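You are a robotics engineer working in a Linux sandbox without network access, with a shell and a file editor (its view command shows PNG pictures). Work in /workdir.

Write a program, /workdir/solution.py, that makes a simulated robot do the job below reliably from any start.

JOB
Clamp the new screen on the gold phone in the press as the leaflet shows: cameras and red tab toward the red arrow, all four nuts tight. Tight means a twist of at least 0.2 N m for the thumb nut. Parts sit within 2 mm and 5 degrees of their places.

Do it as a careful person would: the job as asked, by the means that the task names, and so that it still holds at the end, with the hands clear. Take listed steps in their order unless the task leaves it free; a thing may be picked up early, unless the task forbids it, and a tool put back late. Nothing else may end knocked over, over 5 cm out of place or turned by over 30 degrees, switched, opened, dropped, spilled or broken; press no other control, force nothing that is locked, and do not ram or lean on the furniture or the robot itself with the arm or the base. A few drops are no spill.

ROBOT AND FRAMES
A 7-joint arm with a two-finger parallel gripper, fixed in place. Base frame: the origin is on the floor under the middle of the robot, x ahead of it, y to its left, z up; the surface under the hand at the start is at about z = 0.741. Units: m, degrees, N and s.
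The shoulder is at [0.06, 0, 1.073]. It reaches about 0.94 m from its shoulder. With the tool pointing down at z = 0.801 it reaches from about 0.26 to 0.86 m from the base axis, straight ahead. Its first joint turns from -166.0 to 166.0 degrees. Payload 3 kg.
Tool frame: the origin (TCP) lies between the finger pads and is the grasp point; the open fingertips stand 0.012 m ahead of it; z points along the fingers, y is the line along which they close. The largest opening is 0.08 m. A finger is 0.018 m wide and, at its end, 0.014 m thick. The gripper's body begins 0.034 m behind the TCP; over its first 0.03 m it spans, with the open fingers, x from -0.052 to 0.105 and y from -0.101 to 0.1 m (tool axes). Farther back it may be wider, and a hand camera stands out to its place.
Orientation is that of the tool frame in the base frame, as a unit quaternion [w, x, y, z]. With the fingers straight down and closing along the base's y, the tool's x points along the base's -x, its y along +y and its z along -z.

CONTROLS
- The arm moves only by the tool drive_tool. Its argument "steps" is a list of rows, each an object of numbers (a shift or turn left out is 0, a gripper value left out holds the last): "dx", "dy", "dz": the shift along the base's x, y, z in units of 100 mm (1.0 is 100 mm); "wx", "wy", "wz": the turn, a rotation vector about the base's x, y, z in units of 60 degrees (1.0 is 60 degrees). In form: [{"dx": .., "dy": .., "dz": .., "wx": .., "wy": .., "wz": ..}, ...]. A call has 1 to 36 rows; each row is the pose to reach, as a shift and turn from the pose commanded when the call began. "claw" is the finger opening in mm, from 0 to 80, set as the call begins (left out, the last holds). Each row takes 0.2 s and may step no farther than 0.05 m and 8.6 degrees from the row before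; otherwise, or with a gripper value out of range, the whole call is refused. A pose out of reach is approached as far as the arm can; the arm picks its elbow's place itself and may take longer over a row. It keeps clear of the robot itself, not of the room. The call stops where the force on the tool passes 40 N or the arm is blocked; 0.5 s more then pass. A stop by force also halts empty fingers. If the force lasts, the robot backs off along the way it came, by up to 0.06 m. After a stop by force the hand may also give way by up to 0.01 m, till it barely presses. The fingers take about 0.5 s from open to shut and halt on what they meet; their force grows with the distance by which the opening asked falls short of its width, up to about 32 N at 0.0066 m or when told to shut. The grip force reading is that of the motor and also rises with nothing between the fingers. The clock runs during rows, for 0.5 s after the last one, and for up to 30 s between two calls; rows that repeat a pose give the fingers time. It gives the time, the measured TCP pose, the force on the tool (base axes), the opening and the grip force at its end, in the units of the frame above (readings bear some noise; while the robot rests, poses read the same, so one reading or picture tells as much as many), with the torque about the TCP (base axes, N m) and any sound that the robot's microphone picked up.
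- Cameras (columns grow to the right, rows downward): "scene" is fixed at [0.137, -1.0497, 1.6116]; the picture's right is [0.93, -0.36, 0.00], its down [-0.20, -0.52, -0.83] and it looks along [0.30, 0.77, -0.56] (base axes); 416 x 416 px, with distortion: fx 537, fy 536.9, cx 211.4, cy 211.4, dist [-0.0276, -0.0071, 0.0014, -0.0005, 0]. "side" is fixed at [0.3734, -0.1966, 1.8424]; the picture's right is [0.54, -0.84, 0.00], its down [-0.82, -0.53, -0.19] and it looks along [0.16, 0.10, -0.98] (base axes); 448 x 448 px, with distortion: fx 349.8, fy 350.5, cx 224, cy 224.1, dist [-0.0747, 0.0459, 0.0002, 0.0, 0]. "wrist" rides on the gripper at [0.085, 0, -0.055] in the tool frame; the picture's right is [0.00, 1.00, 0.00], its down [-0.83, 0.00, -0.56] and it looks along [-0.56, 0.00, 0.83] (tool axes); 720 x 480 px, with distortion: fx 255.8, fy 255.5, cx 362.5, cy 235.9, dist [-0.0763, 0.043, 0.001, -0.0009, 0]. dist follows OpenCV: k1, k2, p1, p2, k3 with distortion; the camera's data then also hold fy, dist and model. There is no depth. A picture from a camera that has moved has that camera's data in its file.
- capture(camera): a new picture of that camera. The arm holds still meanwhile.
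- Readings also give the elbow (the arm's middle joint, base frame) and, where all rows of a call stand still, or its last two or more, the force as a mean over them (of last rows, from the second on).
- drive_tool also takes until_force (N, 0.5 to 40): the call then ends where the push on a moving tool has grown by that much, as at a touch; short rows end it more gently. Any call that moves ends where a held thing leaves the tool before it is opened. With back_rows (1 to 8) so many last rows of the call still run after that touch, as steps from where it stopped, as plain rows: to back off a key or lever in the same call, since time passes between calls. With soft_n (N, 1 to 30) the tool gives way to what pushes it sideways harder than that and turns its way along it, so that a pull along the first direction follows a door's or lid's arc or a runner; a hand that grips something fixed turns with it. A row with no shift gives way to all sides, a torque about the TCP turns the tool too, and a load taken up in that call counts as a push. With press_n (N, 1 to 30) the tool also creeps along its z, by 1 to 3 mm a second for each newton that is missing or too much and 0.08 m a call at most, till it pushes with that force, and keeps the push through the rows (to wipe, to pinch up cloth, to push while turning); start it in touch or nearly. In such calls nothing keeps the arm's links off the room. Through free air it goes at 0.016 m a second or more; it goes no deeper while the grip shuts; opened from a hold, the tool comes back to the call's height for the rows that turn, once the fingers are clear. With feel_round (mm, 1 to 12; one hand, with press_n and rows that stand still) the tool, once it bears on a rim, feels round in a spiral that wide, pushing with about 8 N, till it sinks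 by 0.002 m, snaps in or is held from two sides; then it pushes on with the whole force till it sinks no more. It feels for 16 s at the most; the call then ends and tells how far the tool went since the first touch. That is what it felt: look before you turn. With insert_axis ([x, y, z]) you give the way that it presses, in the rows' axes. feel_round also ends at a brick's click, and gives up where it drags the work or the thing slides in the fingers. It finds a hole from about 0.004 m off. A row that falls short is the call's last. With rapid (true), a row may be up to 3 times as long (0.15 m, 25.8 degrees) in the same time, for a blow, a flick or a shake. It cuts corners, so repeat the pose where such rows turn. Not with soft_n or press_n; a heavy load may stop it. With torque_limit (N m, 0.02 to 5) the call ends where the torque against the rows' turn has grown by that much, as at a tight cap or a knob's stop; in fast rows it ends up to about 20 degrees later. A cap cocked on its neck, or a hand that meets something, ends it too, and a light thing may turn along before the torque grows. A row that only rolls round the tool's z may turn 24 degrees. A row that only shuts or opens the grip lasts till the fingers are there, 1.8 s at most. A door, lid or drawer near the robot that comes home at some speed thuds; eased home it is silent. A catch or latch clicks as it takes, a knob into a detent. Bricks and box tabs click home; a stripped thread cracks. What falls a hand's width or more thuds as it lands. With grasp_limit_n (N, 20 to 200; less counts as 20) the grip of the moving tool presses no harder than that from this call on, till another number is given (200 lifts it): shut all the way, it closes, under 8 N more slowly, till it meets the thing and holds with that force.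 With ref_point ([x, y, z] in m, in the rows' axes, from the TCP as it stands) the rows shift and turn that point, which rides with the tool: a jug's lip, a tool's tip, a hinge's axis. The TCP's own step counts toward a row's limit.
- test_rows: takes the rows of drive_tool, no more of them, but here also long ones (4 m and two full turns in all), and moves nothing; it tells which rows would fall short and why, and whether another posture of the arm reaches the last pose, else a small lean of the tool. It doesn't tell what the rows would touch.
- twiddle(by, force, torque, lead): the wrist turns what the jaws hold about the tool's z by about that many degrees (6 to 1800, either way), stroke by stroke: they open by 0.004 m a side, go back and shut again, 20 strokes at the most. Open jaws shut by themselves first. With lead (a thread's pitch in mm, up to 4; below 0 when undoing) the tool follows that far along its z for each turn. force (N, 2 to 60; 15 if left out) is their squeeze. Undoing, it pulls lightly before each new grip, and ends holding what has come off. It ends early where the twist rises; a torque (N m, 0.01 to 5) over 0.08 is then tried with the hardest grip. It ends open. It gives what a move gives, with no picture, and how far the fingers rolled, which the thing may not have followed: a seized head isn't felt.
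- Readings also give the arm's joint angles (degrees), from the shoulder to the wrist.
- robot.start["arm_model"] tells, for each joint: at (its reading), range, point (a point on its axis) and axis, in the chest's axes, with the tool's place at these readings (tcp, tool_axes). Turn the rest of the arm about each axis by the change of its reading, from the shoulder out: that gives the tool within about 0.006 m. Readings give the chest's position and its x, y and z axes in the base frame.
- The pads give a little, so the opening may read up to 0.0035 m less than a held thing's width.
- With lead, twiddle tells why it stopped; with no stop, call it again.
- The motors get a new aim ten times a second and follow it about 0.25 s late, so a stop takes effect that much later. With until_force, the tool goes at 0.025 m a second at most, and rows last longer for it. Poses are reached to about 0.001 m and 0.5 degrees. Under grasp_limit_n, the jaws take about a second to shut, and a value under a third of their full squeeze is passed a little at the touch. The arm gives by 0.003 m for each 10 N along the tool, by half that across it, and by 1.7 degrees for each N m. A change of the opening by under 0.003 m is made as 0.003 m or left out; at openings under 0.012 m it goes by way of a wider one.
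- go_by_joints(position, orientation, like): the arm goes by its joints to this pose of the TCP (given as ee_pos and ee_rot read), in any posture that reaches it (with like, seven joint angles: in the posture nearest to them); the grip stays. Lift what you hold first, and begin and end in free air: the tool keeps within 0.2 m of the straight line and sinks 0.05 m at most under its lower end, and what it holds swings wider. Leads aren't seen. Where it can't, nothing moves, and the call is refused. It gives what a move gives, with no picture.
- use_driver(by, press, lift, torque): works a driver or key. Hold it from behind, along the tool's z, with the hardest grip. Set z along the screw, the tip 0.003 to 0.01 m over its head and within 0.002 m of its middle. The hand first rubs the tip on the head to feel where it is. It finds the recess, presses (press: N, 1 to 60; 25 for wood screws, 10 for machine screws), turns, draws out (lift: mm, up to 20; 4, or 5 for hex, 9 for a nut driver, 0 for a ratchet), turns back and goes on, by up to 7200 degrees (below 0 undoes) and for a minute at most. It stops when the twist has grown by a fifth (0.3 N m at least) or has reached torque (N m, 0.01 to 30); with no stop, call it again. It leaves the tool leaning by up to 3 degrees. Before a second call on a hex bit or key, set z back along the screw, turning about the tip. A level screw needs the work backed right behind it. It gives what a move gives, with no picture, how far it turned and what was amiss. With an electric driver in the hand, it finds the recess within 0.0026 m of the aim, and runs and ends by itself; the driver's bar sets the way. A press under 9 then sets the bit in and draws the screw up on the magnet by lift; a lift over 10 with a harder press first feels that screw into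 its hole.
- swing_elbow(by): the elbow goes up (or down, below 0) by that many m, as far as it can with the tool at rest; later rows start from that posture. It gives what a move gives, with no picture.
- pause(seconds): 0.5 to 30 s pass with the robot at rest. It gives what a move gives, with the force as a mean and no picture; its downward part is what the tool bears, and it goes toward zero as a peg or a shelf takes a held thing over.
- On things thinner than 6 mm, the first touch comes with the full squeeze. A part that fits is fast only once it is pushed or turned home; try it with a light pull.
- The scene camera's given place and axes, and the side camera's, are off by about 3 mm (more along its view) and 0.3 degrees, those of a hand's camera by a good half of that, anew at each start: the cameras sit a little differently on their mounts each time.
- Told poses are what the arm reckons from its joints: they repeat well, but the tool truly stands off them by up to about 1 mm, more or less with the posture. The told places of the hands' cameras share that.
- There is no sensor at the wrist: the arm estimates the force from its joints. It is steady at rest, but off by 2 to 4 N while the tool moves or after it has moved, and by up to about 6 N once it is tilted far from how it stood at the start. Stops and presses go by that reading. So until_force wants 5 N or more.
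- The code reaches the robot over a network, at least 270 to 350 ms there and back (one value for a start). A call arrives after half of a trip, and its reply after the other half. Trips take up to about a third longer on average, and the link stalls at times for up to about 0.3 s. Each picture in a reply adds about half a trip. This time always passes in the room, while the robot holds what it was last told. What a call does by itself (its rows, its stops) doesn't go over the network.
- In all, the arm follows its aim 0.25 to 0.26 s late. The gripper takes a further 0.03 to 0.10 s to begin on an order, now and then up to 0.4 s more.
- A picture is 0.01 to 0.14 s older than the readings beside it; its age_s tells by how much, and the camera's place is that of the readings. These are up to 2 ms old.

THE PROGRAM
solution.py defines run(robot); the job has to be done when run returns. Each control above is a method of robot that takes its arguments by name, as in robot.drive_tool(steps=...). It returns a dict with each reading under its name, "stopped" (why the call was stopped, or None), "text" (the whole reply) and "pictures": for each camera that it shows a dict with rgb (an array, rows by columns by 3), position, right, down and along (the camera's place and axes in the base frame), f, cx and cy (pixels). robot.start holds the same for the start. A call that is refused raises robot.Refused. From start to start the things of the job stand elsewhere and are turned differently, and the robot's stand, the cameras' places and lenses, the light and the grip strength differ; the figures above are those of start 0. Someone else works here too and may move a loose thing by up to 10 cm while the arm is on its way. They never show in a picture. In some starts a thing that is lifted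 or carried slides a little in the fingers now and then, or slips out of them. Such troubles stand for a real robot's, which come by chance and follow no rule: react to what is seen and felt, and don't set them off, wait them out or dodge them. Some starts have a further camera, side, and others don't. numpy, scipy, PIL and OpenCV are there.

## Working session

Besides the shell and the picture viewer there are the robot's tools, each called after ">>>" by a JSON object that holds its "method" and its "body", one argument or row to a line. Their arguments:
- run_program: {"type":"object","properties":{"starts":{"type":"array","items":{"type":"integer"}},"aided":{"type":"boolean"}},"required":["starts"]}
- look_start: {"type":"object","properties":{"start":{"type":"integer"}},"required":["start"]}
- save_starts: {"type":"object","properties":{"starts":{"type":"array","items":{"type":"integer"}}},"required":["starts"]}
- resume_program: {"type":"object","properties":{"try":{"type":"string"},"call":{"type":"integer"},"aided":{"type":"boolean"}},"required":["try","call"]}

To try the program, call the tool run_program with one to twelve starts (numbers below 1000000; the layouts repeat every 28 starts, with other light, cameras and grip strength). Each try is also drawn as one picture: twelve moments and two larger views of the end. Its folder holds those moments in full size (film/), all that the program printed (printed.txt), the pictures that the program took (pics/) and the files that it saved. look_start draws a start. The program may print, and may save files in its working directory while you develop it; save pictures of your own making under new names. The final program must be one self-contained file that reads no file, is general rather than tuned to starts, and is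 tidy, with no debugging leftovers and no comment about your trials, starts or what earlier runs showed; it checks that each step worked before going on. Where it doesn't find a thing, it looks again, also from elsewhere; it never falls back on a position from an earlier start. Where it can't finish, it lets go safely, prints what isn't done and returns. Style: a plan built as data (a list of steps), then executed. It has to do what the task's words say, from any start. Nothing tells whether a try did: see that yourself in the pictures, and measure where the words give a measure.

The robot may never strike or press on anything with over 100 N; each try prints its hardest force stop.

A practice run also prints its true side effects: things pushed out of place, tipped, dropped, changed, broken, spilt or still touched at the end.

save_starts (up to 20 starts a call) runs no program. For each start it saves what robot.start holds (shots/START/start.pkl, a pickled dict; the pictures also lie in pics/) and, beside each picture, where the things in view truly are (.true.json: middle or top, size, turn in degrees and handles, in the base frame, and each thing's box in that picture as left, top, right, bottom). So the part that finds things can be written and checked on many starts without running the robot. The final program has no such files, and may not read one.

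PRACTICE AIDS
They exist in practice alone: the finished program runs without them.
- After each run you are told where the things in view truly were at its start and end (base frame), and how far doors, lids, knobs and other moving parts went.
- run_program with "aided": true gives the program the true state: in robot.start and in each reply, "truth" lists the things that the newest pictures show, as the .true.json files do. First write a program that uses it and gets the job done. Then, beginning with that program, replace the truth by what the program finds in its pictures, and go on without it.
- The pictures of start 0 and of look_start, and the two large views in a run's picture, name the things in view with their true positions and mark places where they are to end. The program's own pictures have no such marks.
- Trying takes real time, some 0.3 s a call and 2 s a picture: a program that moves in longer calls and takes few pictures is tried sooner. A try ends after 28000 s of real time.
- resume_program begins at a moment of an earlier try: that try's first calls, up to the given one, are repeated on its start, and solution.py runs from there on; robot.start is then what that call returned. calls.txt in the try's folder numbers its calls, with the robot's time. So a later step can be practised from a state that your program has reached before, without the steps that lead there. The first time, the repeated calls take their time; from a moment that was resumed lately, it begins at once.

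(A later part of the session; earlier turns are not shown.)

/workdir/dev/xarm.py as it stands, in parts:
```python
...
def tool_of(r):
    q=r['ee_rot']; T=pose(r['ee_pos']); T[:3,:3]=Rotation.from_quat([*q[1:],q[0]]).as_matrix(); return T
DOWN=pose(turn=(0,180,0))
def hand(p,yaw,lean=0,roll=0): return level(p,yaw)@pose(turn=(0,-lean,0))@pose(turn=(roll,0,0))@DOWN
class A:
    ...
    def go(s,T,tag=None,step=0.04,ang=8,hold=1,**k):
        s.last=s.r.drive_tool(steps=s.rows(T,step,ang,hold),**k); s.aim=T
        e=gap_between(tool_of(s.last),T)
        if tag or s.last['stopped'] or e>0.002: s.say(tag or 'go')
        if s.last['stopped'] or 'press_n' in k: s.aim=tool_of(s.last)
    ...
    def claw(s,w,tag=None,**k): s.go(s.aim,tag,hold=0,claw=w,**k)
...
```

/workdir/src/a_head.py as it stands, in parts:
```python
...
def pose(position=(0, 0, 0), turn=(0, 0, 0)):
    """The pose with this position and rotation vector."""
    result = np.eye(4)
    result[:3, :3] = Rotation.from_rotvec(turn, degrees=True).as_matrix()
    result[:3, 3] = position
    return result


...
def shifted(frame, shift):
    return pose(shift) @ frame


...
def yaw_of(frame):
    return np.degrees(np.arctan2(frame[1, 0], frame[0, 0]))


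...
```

>>> {"method": "resume_program", "body": {
  "try": "007_start19",
  "call": 195,
  "aided": true
}}

```text
start 19: the program ran to its end; ended at 483 s after 6 calls; force stops 1, the hardest at 45 N; side effects: none; picture: runs/008_start19/film.png
truly, at the start (base frame, m): press base middle [0.649, 0.081, 0.78], turned -90.0 degrees; phone mould middle [0.738, 0.275, 0.755], turned -87.0 degrees; opened gold phone middle [0.487, 0.308, 0.76], turned -121.0 degrees; new screen middle [0.611, 0.277, 0.757], turned -79.0 degrees; pressure pad middle [0.593, -0.286, 0.747], turned 21.0 degrees; pressure plate middle [0.698, -0.144, 0.755], turned -84.0 degrees; rubber buffer middle [0.421, 0.206, 0.748], turned 14.0 degrees; rubber buffer middle [0.555, 0.024, 0.75], turned -174.0 degrees; rubber buffer middle [0.381, -0.02, 0.748], turned -147.0 degrees; rubber buffer middle [0.512, 0.096, 0.75], turned -100.0 degrees; thumb nut middle [0.49, -0.034, 0.749], turned 52.0 degrees; thumb nut middle [0.548, 0.166, 0.749], turned 173.0 degrees; thumb nut middle [0.406, -0.16, 0.747], turned 166.0 degrees; thumb nut middle [0.583, -0.057, 0.749], turned 68.0 degrees; phone rest middle [0.487, 0.308, 0.749], turned -121.0 degrees; screen rest middle [0.611, 0.277, 0.749], turned -79.0 degrees
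truly, at the end (base frame, m): press base middle [0.649, 0.081, 0.78], turned -90.0 degrees; phone mould middle [0.649, 0.081, 0.77], turned -91.0 degrees; opened gold phone middle [0.649, 0.081, 0.771], turned -91.0 degrees; new screen middle [0.649, 0.081, 0.776], turned -91.0 degrees; pressure pad middle [0.649, 0.082, 0.783], turned -90.0 degrees; pressure plate middle [0.65, 0.081, 0.804], turned -90.0 degrees; rubber buffer middle [0.694, 0.025, 0.802], turned 16.0 degrees; rubber buffer middle [0.555, 0.024, 0.75], turned -173.0 degrees; rubber buffer middle [0.604, 0.025, 0.811], turned -145.0 degrees; rubber buffer middle [0.604, 0.137, 0.812], turned -105.0 degrees; thumb nut middle [0.694, 0.025, 0.818], turned 169.0 degrees; thumb nut middle [0.548, 0.166, 0.749], turned 173.0 degrees; thumb nut middle [0.406, -0.16, 0.747], turned 166.0 degrees; thumb nut middle [0.583, -0.057, 0.749], turned 68.0 degrees; leaflet middle [0.899, 0.064, 0.873], turned -91.0 degrees; screen rest middle [0.611, 0.277, 0.749], turned -79.0 degrees
.1, -24.7, 108.0, 24.5, 38.9, 117.4]
elbow: [0.3001, 0.078, 1.2799]
chest position: [0.0002, -0.0, 1.0729]
chest axes: [[1.0, 0.0, 0.0], [0.0, 1.0, 0.0], [0.0, 0.0, 1.0]]
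stops so far: 1, the hardest at 45 N
fingers rolled: 900.0
strokes: 6
[{'name': 'pressure plate', 'centre': [0.649, 0.081, 0.801], 'size': [0.144, 0.116, 0.026], 'yaw': -90.0, 'tilt': 0, 'foot_top_z': [0.788, 0.814]}, {'name': 'rubber buffer', 'centre': [0.694, 0.025, 0.804], 'size': [0.018, 0.017, 0.016], 'yaw': 17.0, 'tilt': 0, 'foot_top_z': [0.796, 0.812]}, {'name': 'rubber buffer', 'centre': [0.603, 0.025, 0.804], 'size': [0.018, 0.017, 0.016], 'yaw': -145.0, 'tilt': 0, 'foot_top_z': [0.796, 0.812]}, {'name': 'rubber buffer', 'centre': [0.604, 0.137, 0.804], 'size': [0.018, 0.017, 0.016], 'yaw': -104.0, 'tilt': 0, 'foot_top_z': [0.796, 0.812]}, {'name': 'thumb nut', 'centre': [0.694, 0.025, 0.819], 'size': [0.027, 0.026, 0.015], 'yaw': -74.0, 'tilt': 0, 'foot_top_z': [0.812, 0.827]}, {'name': 'leaflet', 'centre': [0.899, 0.064, 0.873], 'size': [0.42, 0.193, 0.265], 'yaw': -91.0, 'tilt': 0, 'foot_top_z': [0.74, 1.005]}]
time: 482.0
ee_pos: [0.6941, 0.0248, 0.8267]
ee_rot: [-0.004, 0.971, -0.238, 0.005]
ft_force: [0.4, 1.0, 2.1]
mean force: [0.36, 0.97, 2.06]
moment: [0.12, -0.09, 0.06]
opening: 0.0411
grip_force: 0.0
joint angles: [-25.1, 38.6, 28.8, 107.4, -27.3, 40.2, -133.0]
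elbow: [0.3071, -0.072, 1.275]
chest position: [0.0002, -0.0, 1.0729]
chest axes: [[1.0, 0.0, 0.0], [0.0, 1.0, 0.0], [0.0, 0.0, 1.0]]
stops so far: 1, the hardest at 45 N
fingers rolled: 411.0
strokes: 6
stopped: the twist at the wrist rose to the torque asked for
[{'name': 'pressure plate', 'centre': [0.65, 0.081, 0.804], 'size': [0.144, 0.116, 0.026], 'yaw': -90.0, 'tilt': 6, 'foot_top_z': [0.785, 0.823]}, {'name': 'rubber buffer', 'centre': [0.694, 0.025, 0.802], 'size': [0.018, 0.017, 0.016], 'yaw': 16.0, 'tilt': 3, 'foot_top_z': [0.794, 0.811]}, {'name': 'rubber buffer', 'centre': [0.604, 0.025, 0.811], 'size': [0.018, 0.017, 0.016], 'yaw': -145.0, 'tilt': 3, 'foot_top_z': [0.802, 0.82]}, {'name': 'rubber buffer', 'centre': [0.604, 0.137, 0.812], 'size': [0.018, 0.017, 0.016], 'yaw': -105.0, 'tilt': 5, 'foot_top_z': [0.803, 0.82]}, {'name': 'thumb nut', 'centre': [0.694, 0.025, 0.818], 'size': [0.027, 0.026, 0.015], 'yaw': 169.0, 'tilt': 0, 'foot_top_z': [0.811, 0.826]}, {'name': 'leaflet', 'centre': [0.899, 0.064, 0.873], 'size': [0.42, 0.193, 0.265], 'yaw': -91.0, 'tilt': 0, 'foot_top_z': [0.74, 1.005]}]
```

```bash
cd /workdir; grep -vE '^(chest|elbow|stops so|\[\{|mean f)' runs/008_start19/printed.txt | cut -c1-200 | head -26; cat runs/008_start19/calls.txt | tail -8
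cat > dev/e6.py <<'E'
def say(a,tag):
    r=a.last; m=tool_of(r)
    print(tag,'t=%.0f'%r['time'],'p',(m[:3,3]*1000).round(1),'yaw %.1f'%yaw_of(m@DOWN),'aim %.1f'%yaw_of(a.aim@DOWN),'F',r['ft_force'],'Mz',r['moment'][2],'op',r['opening'],'g',r['grip_force'],'j',r['joint angles'][2],r['joint angles'][6],(r['stopped'] or '')[:150],[l for l in r['text'].split('\n') if 'sound' in l or 'hear' in l])
def run(robot):
    a=A(robot); say(a,'start'); p=a.aim[:3,3].copy(); p[2]-=0.0005; y0=0
    def nutz():
        o=robot.capture(camera='side'); print('    ',[(t['name'][:9],t['foot_top_z'],t['yaw'],t['tilt']) for t in o['truth'] if t['centre'][2]>0.79 and t['centre'][0]>0.64 and t['name']!='leaflet'])
    def roll(y,dz,**k):
        n=int(np.ceil(abs(y)/20)); rows=[dict(wz=y/60*i/n,dz=dz*10*i/n) for i in range(1,n+1)]
        a.last=robot.drive_tool(steps=rows,**k); a.aim=shifted(a.aim,[0,0,dz])@pose(turn=(0,0,-y))
        if a.last['stopped']: a.aim=tool_of(a.last)
    a.go(hand(p,0)); roll(-80,-0.0002); say(a,'first')
    for i in range(19):
        a.claw(35); roll(160,0); a.claw(0)
        if i<12:
            roll(-160,-0.00044,torque_limit=0.3); say(a,'stroke%d'%i)
        else:
            for j in range(4):
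                roll(-40,-0.0001,torque_limit=0.6); say(a,'  part%d'%i)
                if a.last['stopped'] or abs(a.last['moment'][2])>0.5: break
            if j<3: break
        if i%3==0 or i>=12: nutz()
    nutz(); a.claw(35); say(a,'open')
E
cat src/a_head.py src/b_shape.py src/c_vision.py dev/xarm.py dev/e6.py > solution.py
```

```text
start t=297.0 p [694.   25.1 833.1] yaw 0.5 err [0. 0. 0.] [0. 0. 0.] F [0.2, 1.7, 0.7] M [-0.07, 0.03, 0.13] op 0.026 g 37.8 stopped in row 4: the force on the tool changed by as much as was asked; t
dict_keys(['stopped', 'text', 'time', 'ee_pos', 'ee_rot', 'ft_force', 'moment', 'opening', 'grip_force', 'joint angles', 'elbow', "joints allow a turn about the tool's z of", 'chest position', 'chest 
time: 359.8
ee_pos: [0.6943, 0.0249, 0.8306]
ee_rot: [-0.005, 0.907, 0.42, 0.007]
ft_force: [1.0, 0.1, 0.7]
moment: [-0.02, 0.18, -0.02]
opening: 0.0413
grip_force: 0.1
joint angles: [28.1, 37.8, -27.4, 107.3, 27.0, 40.8, 115.2]
fingers rolled: 1030.0
strokes: 7
time: 421.7
ee_pos: [0.694, 0.0246, 0.8282]
ee_rot: [-0.001, 0.91, 0.415, 0.011]
ft_force: [0.1, -0.4, 0.8]
moment: [-0.01, 0.03, 0.12]
opening: 0.0413
grip_force: 0.1
joint angles: [25.7, 37.1, -24.7, 108.0, 24.5, 38.9, 117.4]
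fingers rolled: 900.0
strokes: 6
time: 482.0
ee_pos: [0.6941, 0.0248, 0.8267]
ee_rot: [-0.004, 0.971, -0.238, 0.005]
ft_force: [0.4, 1.0, 2.1]
194 295.3 s drive_tool
195 297.0 s drive_tool
196 359.8 s twiddle
197 360.1 s capture
198 421.7 s twiddle
199 422.1 s capture
200 482.0 s twiddle
201 482.3 s capture
```

>>> {"method": "resume_program", "body": {
  "try": "007_start19",
  "call": 195,
  "aided": true
}}

```text
start 19: the program ran to its end; ended at 457 s after 102 calls; force stops 0; side effects: none; picture: runs/009_start19/film.png
truly, at the start (base frame, m): press base middle [0.649, 0.081, 0.78], turned -90.0 degrees; phone mould middle [0.738, 0.275, 0.755], turned -87.0 degrees; opened gold phone middle [0.487, 0.308, 0.76], turned -121.0 degrees; new screen middle [0.611, 0.277, 0.757], turned -79.0 degrees; pressure pad middle [0.593, -0.286, 0.747], turned 21.0 degrees; pressure plate middle [0.698, -0.144, 0.755], turned -84.0 degrees; rubber buffer middle [0.421, 0.206, 0.748], turned 14.0 degrees; rubber buffer middle [0.555, 0.024, 0.75], turned -174.0 degrees; rubber buffer middle [0.381, -0.02, 0.748], turned -147.0 degrees; rubber buffer middle [0.512, 0.096, 0.75], turned -100.0 degrees; thumb nut middle [0.49, -0.034, 0.749], turned 52.0 degrees; thumb nut middle [0.548, 0.166, 0.749], turned 173.0 degrees; thumb nut middle [0.406, -0.16, 0.747], turned 166.0 degrees; thumb nut middle [0.583, -0.057, 0.749], turned 68.0 degrees; phone rest middle [0.487, 0.308, 0.749], turned -121.0 degrees; screen rest middle [0.611, 0.277, 0.749], turned -79.0 degrees
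truly, at the end (base frame, m): press base middle [0.649, 0.081, 0.78], turned -90.0 degrees; phone mould middle [0.649, 0.081, 0.77], turned -91.0 degrees; pressure plate middle [0.65, 0.081, 0.804], turned -90.0 degrees; rubber buffer middle [0.694, 0.025, 0.802], turned 15.0 degrees; rubber buffer middle [0.555, 0.024, 0.75], turned -173.0 degrees; rubber buffer middle [0.604, 0.025, 0.811], turned -146.0 degrees; rubber buffer middle [0.604, 0.137, 0.812], turned -105.0 degrees; thumb nut middle [0.694, 0.024, 0.818], turned 143.0 degrees; thumb nut middle [0.548, 0.166, 0.749], turned 173.0 degrees; thumb nut middle [0.406, -0.16, 0.747], turned 166.0 degrees; thumb nut middle [0.583, -0.057, 0.749], turned 68.0 degrees; leaflet middle [0.899, 0.064, 0.873], turned -91.0 degrees; screen rest middle [0.611, 0.277, 0.749], turned -79.0 degrees; phone rest middle [0.487, 0.308, 0.749], turned -121.0 degrees
4 t=420 p [694.4  24.6 827.7] yaw -149.1 aim -36.2 F [-0.2, 1.1, 1.3] Mz 0.14 op 0.0257 g 37.9 j 79.6 -168.5  []
  part14 t=421 p [694.4  24.6 827.6] yaw 170.9 aim -76.2 F [-0.6, -1.8, 0.0] Mz 0.06 op 0.0257 g 38.7 j 78.8 -128.6  []
  part14 t=422 p [694.1  24.8 827.7] yaw 131.0 aim -116.2 F [-0.5, -0.8, 1.4] Mz 0.04 op 0.0257 g 37.7 j 78.0 -88.8  []
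  part14 t=424 p [694.1  24.8 827.6] yaw 91.0 aim -156.2 F [-1.3, 0.1, 1.5] Mz 0.26 op 0.0257 g 38.2 j 76.9 -49.3  []
     [('pressure ', [0.787, 0.817], -90.0, 2), ('rubber bu', [0.795, 0.812], 16.0, 1), ('thumb nut', [0.811, 0.826], 119.0, 0)]
  part15 t=430 p [694.2  25.  827.4] yaw -149.1 aim -36.2 F [0.3, 0.3, -2.0] Mz 0.13 op 0.026 g 37.8 j 79.6 -168.5  []
  part15 t=431 p [694.3  24.8 827.3] yaw 170.9 aim -76.2 F [-0.4, -0.6, 0.6] Mz -0.14 op 0.026 g 38.0 j 78.8 -128.7  []
  part15 t=433 p [694.2  24.6 827.2] yaw 130.9 aim -116.2 F [0.0, -1.1, 1.1] Mz 0.0 op 0.026 g 37.9 j 78.0 -88.7  []
  part15 t=434 p [694.   24.1 827. ] yaw 90.9 aim -156.2 F [-1.2, -3.2, 1.0] Mz 0.06 op 0.026 g 38.0 j 77.0 -49.2  []
     [('pressure ', [0.786, 0.82], -90.0, 4), ('rubber bu', [0.795, 0.811], 15.0, 2), ('thumb nut', [0.811, 0.826], -41.0, 0)]
  part16 t=441 p [694.1  24.5 826.6] yaw -149.3 aim -36.2 F [-0.4, 0.9, 1.8] Mz -0.03 op 0.0252 g 38.3 j 79.6 -168.6  []
  part16 t=442 p [694.3  24.5 826.5] yaw 171.1 aim -76.2 F [-0.1, 0.2, 0.7] Mz 0.24 op 0.0252 g 37.9 j 78.8 -128.9  []
  part16 t=444 p [694.2  24.4 826.4] yaw 131.1 aim -116.2 F [-0.7, 0.6, 0.6] Mz 0.2 op 0.0252 g 37.2 j 78.0 -89.1  []
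  part16 t=445 p [694.1  24.4 826.3] yaw 91.5 aim -156.2 F [-0.7, -0.8, 0.9] Mz 0.36 op 0.0252 g 37.9 j 77.1 -49.8  []
     [('pressure ', [0.785, 0.821], -90.0, 5), ('rubber bu', [0.794, 0.811], 15.0, 3), ('thumb nut', [0.811, 0.826], 164.0, 0)]
  part17 t=453 p [693.9  24.4 826.6] yaw -148.9 aim -36.2 F [1.6, -0.8, 1.2] Mz 0.29 op 0.0252 g 38.1 j 79.6 -169.0  []
  part17 t=454 p [693.9  24.5 826.6] yaw 170.8 aim -76.2 F [0.1, -0.2, 1.4] Mz -0.09 op 0.026 g 37.5 j 79.0 -128.6  []
  part17 t=455 p [693.9  24.6 826.5] yaw 152.1 aim 152.1 F [-1.1, 0.2, 2.4] Mz 0.0 op 0.026 g 38.4 j 78.5 -109.9 stopped in row 2: the torque grew by the amount asked; the commanded pose is now the measured one []
     [('pressure ', [0.784, 0.823], -90.0, 6), ('rubber bu', [0.793, 0.811], 15.0, 3), ('thumb nut', [0.811, 0.826], 142.0, 0)]
open t=457 p [693.9  24.5 826.6] yaw 152.3 aim 152.1 F [-0.1, 0.4, 2.3] Mz 0.15 op 0.0348 g 0.1 j 78.5 -110.1  []
```

```bash
cd /workdir && ls . src dev runs && cat src/a_head.py src/b_shape.py
```

```text
.:
dev
pics
runs
shots
solution.py
src
start0
view

dev:
ba.py
cam0.py
e3.py
e4.py
e5.py
e6.py
explore1.py
explore2.py
models0.py
mont.py
summ.py
t1.py
t2.py
t3.py
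t4.py
t5.py
xarm.py

runs:
002_start1
004_start0
005_start19
006_start20
007_start19
008_start19
009_start19

src:
a_head.py
b_shape.py
c_vision.py
"""Clamp a new screen on the gold phone in the press, in the leaflet's order.

Lengths are in metres and angles in degrees. A pose is a 4 x 4 matrix. The frame of a part has
its origin in the middle of its underside, x along its length and z up. On the press base, the
phone and the screen, -x is the end with the arrow, the cameras and the red tab.
"""
import itertools

import cv2
import numpy as np
from scipy import ndimage
from scipy.spatial import ConvexHull
from scipy.spatial.transform import Rotation

MM = 0.001
UP = np.array([0.0, 0.0, 1.0])


class Trouble(Exception):
    """A step did not work out."""


# ---------------------------------------------------------------------------------------------
# Poses
# ---------------------------------------------------------------------------------------------

def pose(position=(0, 0, 0), turn=(0, 0, 0)):
    """The pose with this position and rotation vector."""
    result = np.eye(4)
    result[:3, :3] = Rotation.from_rotvec(turn, degrees=True).as_matrix()
    result[:3, 3] = position
    return result


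def level(position, heading=0.0):
    return pose(position, (0, 0, heading))


def inverse(frame):
    return np.linalg.inv(frame)


def apply(frame, points):
    return np.asarray(points) @ frame[:3, :3].T + frame[:3, 3]


def shifted(frame, shift):
    return pose(shift) @ frame


def turn_between(first, second):
    """The rotation vector, in the outer frame's axes, that turns the first pose into the second."""
    return Rotation.from_matrix(second[:3, :3] @ first[:3, :3].T).as_rotvec(degrees=True)


def gap_between(first, second):
    return np.linalg.norm(second[:3, 3] - first[:3, 3])


def yaw_of(frame):
    return np.degrees(np.arctan2(frame[1, 0], frame[0, 0]))


def tilt_of(frame):
    return np.degrees(np.arccos(np.clip(frame[2, 2], -1, 1)))


def wrap(angle, period=360.0):
    return (angle + period / 2) % period - period / 2


def unit(vectors):
    return vectors / np.linalg.norm(vectors, axis=-1, keepdims=True)


# ---------------------------------------------------------------------------------------------
# Shapes of the parts
# ---------------------------------------------------------------------------------------------

# Mixes of red, green and blue that are higher inside a contour than outside it.
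ANY = (0.0, 0.0, 0.0)
DARK = (-0.58, -0.58, -0.58)
LIGHT = (0.58, 0.58, 0.58)
BLUE = (-0.3, -0.7, 1.0)
YELLOW = (0.9, 0.0, -0.9)
GREEN = (-0.4, 1.0, -0.6)
RED = (1.0, -0.7, -0.3)


def oblong(length, width, radius=0.0, at=(0, 0)):
    """The corners of a rounded rectangle, counter-clockwise, in millimetres."""
    corners = []
    for quarter, sign in enumerate(((1, 1), (-1, 1), (-1, -1), (1, -1))):
        centre = np.multiply(sign, (length / 2 - radius, width / 2 - radius)) + at
        for angle in (quarter + np.linspace(0, 1, 6 if radius else 1)) * np.pi / 2:
            corners.append(centre + radius * np.array([np.cos(angle), np.sin(angle)]))
    return np.array(corners)


def circle(diameter, at=(0, 0), sides=24):
    angles = np.arange(sides) * 2 * np.pi / sides
    return np.c_[np.cos(angles), np.sin(angles)] * diameter / 2 + at


class Shape:
    """Convex solids, with the edges along which a picture of them is measured."""

    def __init__(self):
        self.solids, self.corners, self.edges = [], [], []

    def solid(self, corners):
        corners = np.asarray(corners) * MM
        self.corners.append(corners)
        self.solids.append(np.unique(ConvexHull(corners).equations.round(8), axis=0))
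        return self

    def line(self, start, end, colour, is_mark):
        length = np.linalg.norm(end - start)
        count = max(1, round(length / 2.3))
        for share in (np.arange(count) + 0.5) / count:
            point = (start + share * (end - start)) * MM
            self.edges.append(np.r_[point, (end - start) / length, colour, is_mark])

    def contour(self, outline, height, colour, is_mark=True):
        """A level contour. A mark counts wherever it is seen, any other only as silhouette."""
        ring = np.c_[outline, np.full(len(outline), height)]
        for start, end in zip(ring, np.roll(ring, -1, axis=0)):
            self.line(start, end, colour, is_mark)
        return self

    def prism(self, outline, bottom, top, colour=None):
        """An upright solid. With a colour, its silhouette is measured too."""
        self.solid([(x, y, z) for x, y in outline for z in (bottom, top)])
        if colour is not None:
            self.contour(outline, top, colour, False).contour(outline, bottom, colour, False)
            for corner in outline:
                self.line(np.r_[corner, bottom], np.r_[corner, top], colour, False)
        return self

    def depth(self, frame, origin, rays):
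        """How far along each ray the shape at this pose is met; infinite where it is not."""
        origin, rays = apply(inverse(frame), origin), rays @ frame[:3, :3]
        nearest = np.full(len(rays), np.inf)
        for planes in self.solids:
            rate = rays @ planes[:, :3].T + 1e-12
            reach = -(planes[:, :3] @ origin + planes[:, 3]) / rate
            enter = np.where(rate < 0, reach, 0).max(axis=1)
            leave = np.where(rate > 0, reach, np.inf).min(axis=1)
            nearest = np.where(enter < leave, np.minimum(nearest, enter), nearest)
        return nearest


def hand_shape(opening):
    """The fingers and the gripper's body in the tool frame, drawn a little large."""
    shape, half = Shape(), opening / MM / 2
    for side in (-1, 1):
        shape.solid([(x, side * (half + y), z) for x in (-11, 11)
                     for y, z in ((-1.5, 13), (15, 13), (-1.5, -10), (21, -10))])
        shape.solid([(x, side * (half + y), z) for x in (-13, 13)
                     for y, z in ((-1, -8), (19, -6), (-1, -36), (30, -36))])
    return shape.prism(oblong(44, 210), -100, -33)


SIGNS = np.array([(1, 1), (-1, 1), (1, -1), (-1, -1)])
POSTS = SIGNS * (56, 45)


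def base_shape():
    shape = Shape().prism(oblong(180, 124, 7.5), 0, 15)
    shape.contour(oblong(180, 124, 7.5), 15, ANY, is_mark=False)
    shape.contour([(-87.5, 0), (-74, -13.6), (-74, 13.6)], 15, RED)
    for post in POSTS:
        shape.prism(circle(6, post, 12), 15, 76.5).contour(circle(10.6, post, 12), 17.7, LIGHT)
    return shape


def mould_shape():
    shape = Shape().prism(oblong(135.2, 44), 1, 10.3, BLUE)
    for sign in SIGNS:
        shape.prism(oblong(23.2, 18.8, at=sign * (56, 25.1)), 1, 10.3, BLUE)
        shape.prism(oblong(23.2, 4.8, at=sign * (56, 32.1)), 1, 26.2, BLUE)
        shape.prism(oblong(4.8, 18.8, at=sign * (65.2, 25.1)), 1, 26.2, BLUE)
    for x in (-44, 44):
        shape.contour(circle(6.4, (x, 0), 16), 10.3, DARK)
    return shape


def phone_shape():
    shape = Shape().prism(oblong(124.2, 58.4, 7.7), 0, 7.5)
    shape.contour(oblong(124.2, 58.4, 7.7), 7.5, ANY, is_mark=False)
    for length, width, at in ((51.4, 38.3, (11.1, 0)), (16.4, 26.3, (-29.7, 7)),
                              (11.9, 20.3, (50.5, 0))):
        shape.contour(oblong(length, width, at=at), 7.5, LIGHT)
    for y in (2.4, -12.7):
        shape.contour(circle(8.5, (-49.4, y), 12), 7.5, DARK)
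    return shape


def screen_shape():
    shape = Shape().prism(oblong(123.9, 57.6, 7.8), 0, 3)
    shape.contour(oblong(123.9, 57.6, 7.8), 3, ANY, is_mark=False)
    return shape.contour(oblong(14, 23.3, 3, (-53, 0)), 3, RED)


def pad_shape():
    return Shape().prism(oblong(123.4, 57.4, 8), 1.2, 9.4, YELLOW)


def plate_shape():
    shape = Shape().prism(oblong(144, 116, 6), 0, 8).prism(oblong(60, 15.5, 2.5), 8, 26)
    shape.contour(oblong(144, 116, 6), 8, ANY, is_mark=False)
    for post in POSTS:
        shape.contour(circle(6.9, post, 16), 8, DARK)
    return shape


def buffer_shape():
    return Shape().prism(circle(17.7), 1.3, 15.5, GREEN).contour(circle(6.5), 15.5, DARK)


def nut_shape():
    shape = Shape().prism(circle(26.9), 5.9, 14.4, YELLOW).prism(circle(16), 0, 6)
    return shape.contour(circle(6), 15.1, DARK)
```

```bash
cd /workdir && cat src/c_vision.py dev/xarm.py dev/ba.py dev/mont.py
```

```text
# ---------------------------------------------------------------------------------------------
# Measuring poses in pictures
# ---------------------------------------------------------------------------------------------

class View:
    """A picture with its camera. The camera frame has x to the right, y down and z ahead."""

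    def __init__(self, picture, tool=None, opening=0.08):
        self.image = np.asarray(picture["rgb"], np.float32)
        self.told = pose(picture["position"])
        axes = np.c_[picture["right"], picture["down"], picture["along"]]
        self.told[:3, :3] = Rotation.from_matrix(axes).as_matrix()
        self.frame = self.told
        self.focal = np.array([picture["f"], picture.get("fy", picture["f"])])
        self.centre = np.array([picture["cx"], picture["cy"]])
        self.dist = np.r_[picture.get("dist", ()), np.zeros(5)][:5]
        self.tool = tool
        self.blockers = [] if tool is None else [(hand_shape(opening), tool)]

    def pixels(self, local):
        """Where points given in the camera frame show."""
        depth = np.maximum(local[..., 2], 1e-4)
        x, y = np.clip(local[..., 0] / depth, -3, 3), np.clip(local[..., 1] / depth, -3, 3)
        k1, k2, p1, p2, k3 = self.dist
        square = x * x + y * y
        bounded = np.minimum(square, 2 * np.sum((self.centre / self.focal) ** 2))
        gain = 1 + bounded * (k1 + bounded * (k2 + bounded * k3))
        u = x * gain + 2 * p1 * x * y + p2 * (square + 2 * x * x)
        v = y * gain + 2 * p2 * x * y + p1 * (square + 2 * y * y)
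        return np.stack([u, v], -1) * self.focal + self.centre

    def project(self, points):
        return self.pixels(apply(inverse(self.frame), points))

    def contains(self, pixels, margin=0):
        size = np.array(self.image.shape[1::-1])
        return ((pixels >= margin) & (pixels <= size - 1 - margin)).all(axis=-1)

    def sample(self, pixels):
        pixels = pixels.astype(np.float32)
        return cv2.remap(self.image, pixels[..., 0], pixels[..., 1], cv2.INTER_CUBIC,
                         borderMode=cv2.BORDER_REPLICATE)

    def hidden(self, points, blockers=()):
        """Which points lie behind the hand or behind one of the (shape, pose) blockers."""
        eye = self.frame[:3, 3]
        hidden = np.zeros(len(points), bool)
        for shape, frame in [*self.blockers, *blockers]:
            hidden |= shape.depth(frame, eye, points - eye) < 0.998
        return hidden


def visible_edges(view, shape, frame, blockers):
    """The edge points that the view shows: own coordinates, pixels, outward normals, colours."""
    edges = np.asarray(shape.edges)
    points, along = apply(frame, edges[:, :3]), edges[:, 3:6] @ frame[:3, :3].T
    eye = view.frame[:3, 3]
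    keep = view.contains(view.project(points), 6)
    keep[keep] = shape.depth(frame, eye, points[keep] - eye) > 0.994
    edges, points, along = edges[keep], points[keep], along[keep]
    rays, is_mark = points - eye, edges[:, 9] > 0
    across = unit(np.cross(rays, along)) * np.linalg.norm(rays, axis=1)[:, None] / view.focal[0]

    def free(offset):
        return np.isinf(shape.depth(frame, eye, rays + offset * across))

    one_side, other_side = free(0.03) & free(3), free(-0.03) & free(-3)
    keep = is_mark | (one_side != other_side)
    across[~is_mark & other_side] *= -1
    for offset in (-3, 3):
        keep &= ~view.hidden(points + offset * across, blockers)
        keep &= ~is_mark | (shape.depth(frame, eye, rays + offset * across) > 0.96)
    points, along, across = points[keep], along[keep], across[keep]
    pixels = view.project(points)
    normals = unit(view.project(points + 1e-4 * along) - pixels)[:, ::-1] * (1, -1)
    normals *= np.sign(np.sum(normals * (view.project(points + across) - pixels), 1))[:, None]
    return edges[keep, :3], pixels, normals, edges[keep, 6:9]


def match_edges(view, shape, frame, blockers, reach):
    """Find the shape's edges within reach pixels of where the pose puts them.

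    Returns their own coordinates, the pixels found, the normals and weights (0 where none).
    """
    local, pixels, normals, colours = visible_edges(view, shape, frame, blockers)
    if not len(local):
        return local, pixels, normals, np.zeros(0)
    offsets = np.arange(-reach - 2.5, reach + 2.6, 0.5)
    lines = pixels[:, None] + offsets[:, None] * normals[:, None]
    along = normals[:, None, ::-1] * (1, -1)
    profiles = sum(view.sample(lines + step * along) for step in (-1, 0, 1)) / 3
    slopes = -2 * ndimage.gaussian_filter1d(profiles, 1.4, axis=1, order=1, mode="nearest")
    strength = np.where(colours.any(axis=1)[:, None], np.einsum("nkc,nc->nk", slopes, colours),
                        np.linalg.norm(slopes, axis=2))
    peaks = (strength > np.roll(strength, 1, 1)) & (strength >= np.roll(strength, -1, 1))
    peaks &= np.abs(offsets) <= reach
    score = peaks * np.sqrt(np.maximum(strength, 0)) * np.exp(-0.7 * (offsets / reach) ** 2)
    best, rows = np.clip(score.argmax(axis=1), 1, len(offsets) - 2), np.arange(len(local))
    before, top, after = (strength[rows, best + step] for step in (-1, 0, 1))
    found = offsets[best] + 0.25 * (before - after) / np.minimum(before - 2 * top + after, -1e-6)
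    weights = np.clip((top - 2.5) / 8, 0, 1) * (score.max(axis=1) > 0)
    return local, pixels + np.clip(found, -reach, reach)[:, None] * normals, normals, weights


def solve(errors, weights, spread, values, scale):
    """Robust least squares; the values are drawn toward zero with the given spreads."""
    for _ in range(4):
        now = errors(values)
        slopes = np.array([errors(values + 1e-3 * step) - now for step in np.eye(len(values))]).T
        slopes *= 1e3
        trust = weights / (1 + (now / scale) ** 2) ** 2
        normal = slopes.T @ (slopes * trust[:, None]) + np.diag(1 / spread ** 2)
        values = values - np.linalg.solve(normal, slopes.T @ (trust * now) + values / spread ** 2)
    return values, normal


def nudge(values):
    """The small motion given as three millimetres and three degrees."""
    return pose(values[:3] * MM, values[3:6])


def fit(views, shape, guess, spread, blockers=(), reaches=(8, 5, 3, 2), mount=None):
    """Fit a pose near the guess. Returns it with the share and number of edge points that agree.

    The spread tells how far the pose may be off, along and about its own axes. Given the spread
    of the camera on its mount, the views' frames are corrected as well.
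    """
    spread = np.r_[spread, () if mount is None else mount]
    values, agree = np.zeros(len(spread)), np.zeros(0, bool)
    for reach in reaches:
        matches = [match_edges(view, shape, guess @ nudge(values), blockers, reach)
                   for view in views]
        weights = np.concatenate([match[3] for match in matches])
        if np.count_nonzero(weights) < 12:
            return guess, 0.0, 0

        def errors(trial):
            parts = []
            for view, (local, found, normals, _) in zip(views, matches):
                camera = view.frame if mount is None else view.told @ nudge(trial[6:])
                pixels = view.pixels(apply(inverse(camera) @ guess @ nudge(trial), local))
                parts.append(np.sum((pixels - found) * normals, axis=1))
            return np.concatenate(parts)

        values, _ = solve(errors, weights, spread, values, max(0.6, reach / 3))
        agree = (np.abs(errors(values)) < 0.8) & (weights > 0)
        if mount is not None:
            for view in views:
                view.frame = view.told @ nudge(values[6:])
    return guess @ nudge(values), agree.mean(), int(agree.sum())


import pickle
def tool_of(r):
    q=r['ee_rot']; T=pose(r['ee_pos']); T[:3,:3]=Rotation.from_quat([*q[1:],q[0]]).as_matrix(); return T
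DOWN=pose(turn=(0,180,0))
def hand(p,yaw,lean=0,roll=0): return level(p,yaw)@pose(turn=(0,-lean,0))@pose(turn=(roll,0,0))@DOWN
class A:
    def __init__(s,r):
        s.r=r; s.last=r.start; s.aim=tool_of(r.start); s.log=[]
    def rows(s,T,step=0.04,ang=8,hold=1,via=None):
        d=T[:3,3]-s.aim[:3,3]; w=turn_between(s.aim,T)
        n=int(max(1,np.ceil(np.linalg.norm(d)/step),np.ceil(np.linalg.norm(w)/ang)))
        rows=[dict(zip(('dx','dy','dz','wx','wy','wz'),map(float,np.r_[d*10,w/60]*(i/n)))) for i in range(1,n+1)]
        return rows+[rows[-1]]*hold
    def say(s,tag,T=None):
        r=s.last; m=tool_of(r); T=s.aim if T is None else T
        print(tag,'t=%.1f'%r['time'],'p',(m[:3,3]*1000).round(1),'yaw %.1f'%yaw_of(m@DOWN),'err',((m-T)[:3,3]*1000).round(1),turn_between(T,m).round(1),'F',r['ft_force'],'M',r['moment'],'op',r['opening'],'g',r['grip_force'],r['stopped'] or '',{k:v for k,v in r.items() if k not in('stopped','text','time','ee_pos','ee_rot','ft_force','moment','opening','grip_force','joint angles','elbow','chest position','chest axes','truth','pictures','arm_model','joints allow a turn about the tool\'s z of')} or '')
    def go(s,T,tag=None,step=0.04,ang=8,hold=1,**k):
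        s.last=s.r.drive_tool(steps=s.rows(T,step,ang,hold),**k); s.aim=T
        e=gap_between(tool_of(s.last),T)
        if tag or s.last['stopped'] or e>0.002: s.say(tag or 'go')
        if s.last['stopped'] or 'press_n' in k: s.aim=tool_of(s.last)
    def by(s,d,tag=None,**k): s.go(shifted(s.aim,np.array(d)*MM),tag,**k)
    def claw(s,w,tag=None,**k): s.go(s.aim,tag,hold=0,claw=w,**k)
    def cap(s,name,cam='wrist'):
        o=s.r.capture(camera=cam); s.log.append((name,s.last,o))
        return View(o['pictures'][cam],tool_of(s.last) if cam=='wrist' else None,s.last['opening'])
    def truth(s,name,k=0):
        t=[t for t in s.T if t['name']==name][k]; c=t['centre']; return level([c[0],c[1],t['foot_top_z'][0]],t['yaw'])
    def save(s): pickle.dump(s.log,open('log.pkl','wb'))
import sys,pickle,inspect; sys.path.insert(0,'dev')
from mont import *
for f in ('src/a_head.py','src/b_shape.py','src/c_vision.py'): exec(open(f).read())
def tool_of(r):
    q=r['ee_rot']; T=pose(r['ee_pos']); T[:3,:3]=Rotation.from_quat([*q[1:],q[0]]).as_matrix(); return T
def load(path):
    out=[]
    for n,r,o in pickle.load(open(path,'rb')):
        if 'wrist' in o['pictures']:
            v=View(o['pictures']['wrist'],tool_of(r),r['opening']); v.name=n; v.reading=r; v.truth=o.get('truth'); out.append(v)
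    return out
def draw(v,shape,F,blockers=(),z=3,pad=15):
    l,p,n,w=match_edges(v,shape,F,blockers,2); q=v.project(apply(F,l))
    x0,y0=np.maximum(q.min(0)-pad,0).astype(int); x1,y1=(q.max(0)+pad).astype(int)
    if z<0: z=-z/max(x1-x0,(y1-y0)*1.3)
    im=zoom(v.image.astype(np.uint8),(x0,y0,x1,y1),z)
    for a,b,ww in zip(q,p,w):
        a=((a-(x0,y0)+.5)*z-.5); b=((b-(x0,y0)+.5)*z-.5)
        cv2.circle(im,tuple((a*16).astype(int)),12,(255,0,255) if ww>0 else (255,255,0),-1,cv2.LINE_AA,4)
    return im
def ba(views,fn,F,free=(),cam=np.zeros(6),camfree=True,kin=0.0,dims=None,sched=(8,5,3,2,2),tilt=0.01):
    d={k:p.default for k,p in inspect.signature(fn).parameters.items()}; d.update(dims or {})
    cam=cam.copy(); K=np.zeros((len(views),3))
    for reach in sched:
        sh=fn(**d); E=np.asarray(sh.edges)[:,:3]
        dE=[]
        for k in free:
            e2=np.asarray(fn(**{**d,k:d[k]+1e-3}).edges)[:,:3]; dE.append((e2-E)/1e-3)
        M=[]
        for v,k in zip(views,K):
            v.frame=shifted(v.told@nudge(cam),k*MM); l,p,n,w=match_edges(v,sh,F,(),reach)
            idx=np.array([np.argmin(abs(E-x).sum(1)) for x in l],int); M.append((l,p,n,w,idx))
        nf=len(free)
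        def err(x):
            out=[]
            for i,(v,(l,p,n,w,idx)) in enumerate(zip(views,M)):
                l2=l+sum(x[12+j]*dE[j][idx] for j in range(nf))
                C=shifted(v.told@nudge(x[6:12]),x[12+nf+3*i:15+nf+3*i]*MM)
                out.append(np.sum((v.pixels(apply(inverse(C)@F@nudge(x[:6]),l2))-p)*n,1))
            return np.concatenate(out)
        sp=np.r_[50,50,50,tilt,tilt,50,[5]*3,[.5]*3,[10]*nf,[max(kin,1e-4)]*(3*len(views))]
        x0=np.r_[np.zeros(6),cam,np.zeros(nf),K.ravel()]
        if not camfree:
            sp[6:12]=1e-4; c0=cam.copy(); e0=err; err=lambda x:e0(np.r_[x[:6],x[6:12]+c0,x[12:]]); x0[6:12]=0
        W=np.concatenate([m[3] for m in M])
        x,N=solve(err,W,sp,x0,max(0.6,reach/3))
        r=err(x)
        F=F@nudge(x[:6]); cam=x[6:12]+(0 if camfree else c0); K=x[12+nf:].reshape(-1,3)
        for j,k in enumerate(free): d[k]+=x[12+j]
    sd=np.sqrt(np.diag(np.linalg.inv(N)))
    for v,k in zip(views,K): v.frame=shifted(v.told@nudge(cam),k*MM)
    print(fn.__name__,'pos',(F[:3,3]*1000).round(2),'yaw %.2f tilt %.2f'%(yaw_of(F),tilt_of(F)),'med|r| %.3f'%np.median(abs(r[W>0])),'inl %.2f'%np.mean((abs(r)<1)&(W>0)))
    if camfree: print('   cam',cam.round(2),'sd',sd[6:12].round(2))
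    if free: print('   ',', '.join('%s=%.2f(%.2f)'%(k,d[k],sd[12+j]) for j,k in enumerate(free)))
    if kin: print('   kin',K.round(1).tolist())
    return F,cam,d
import cv2,numpy as np
def mont(ims,cols,path):
    h=max(i.shape[0] for i in ims); w=max(i.shape[1] for i in ims)
    ims=[np.pad(i,((0,h-i.shape[0]),(0,w-i.shape[1]),(0,0))) for i in ims]
    while len(ims)%cols: ims.append(np.zeros_like(ims[0]))
    cv2.imwrite(path,np.vstack([np.hstack(ims[i:i+cols]) for i in range(0,len(ims),cols)])[:,:,::-1])
def zoom(im,box,f): 
    x0,y0,x1,y1=box
    return cv2.resize(np.ascontiguousarray(im[y0:y1,x0:x1]),None,fx=f,fy=f,interpolation=cv2.INTER_CUBIC)
```

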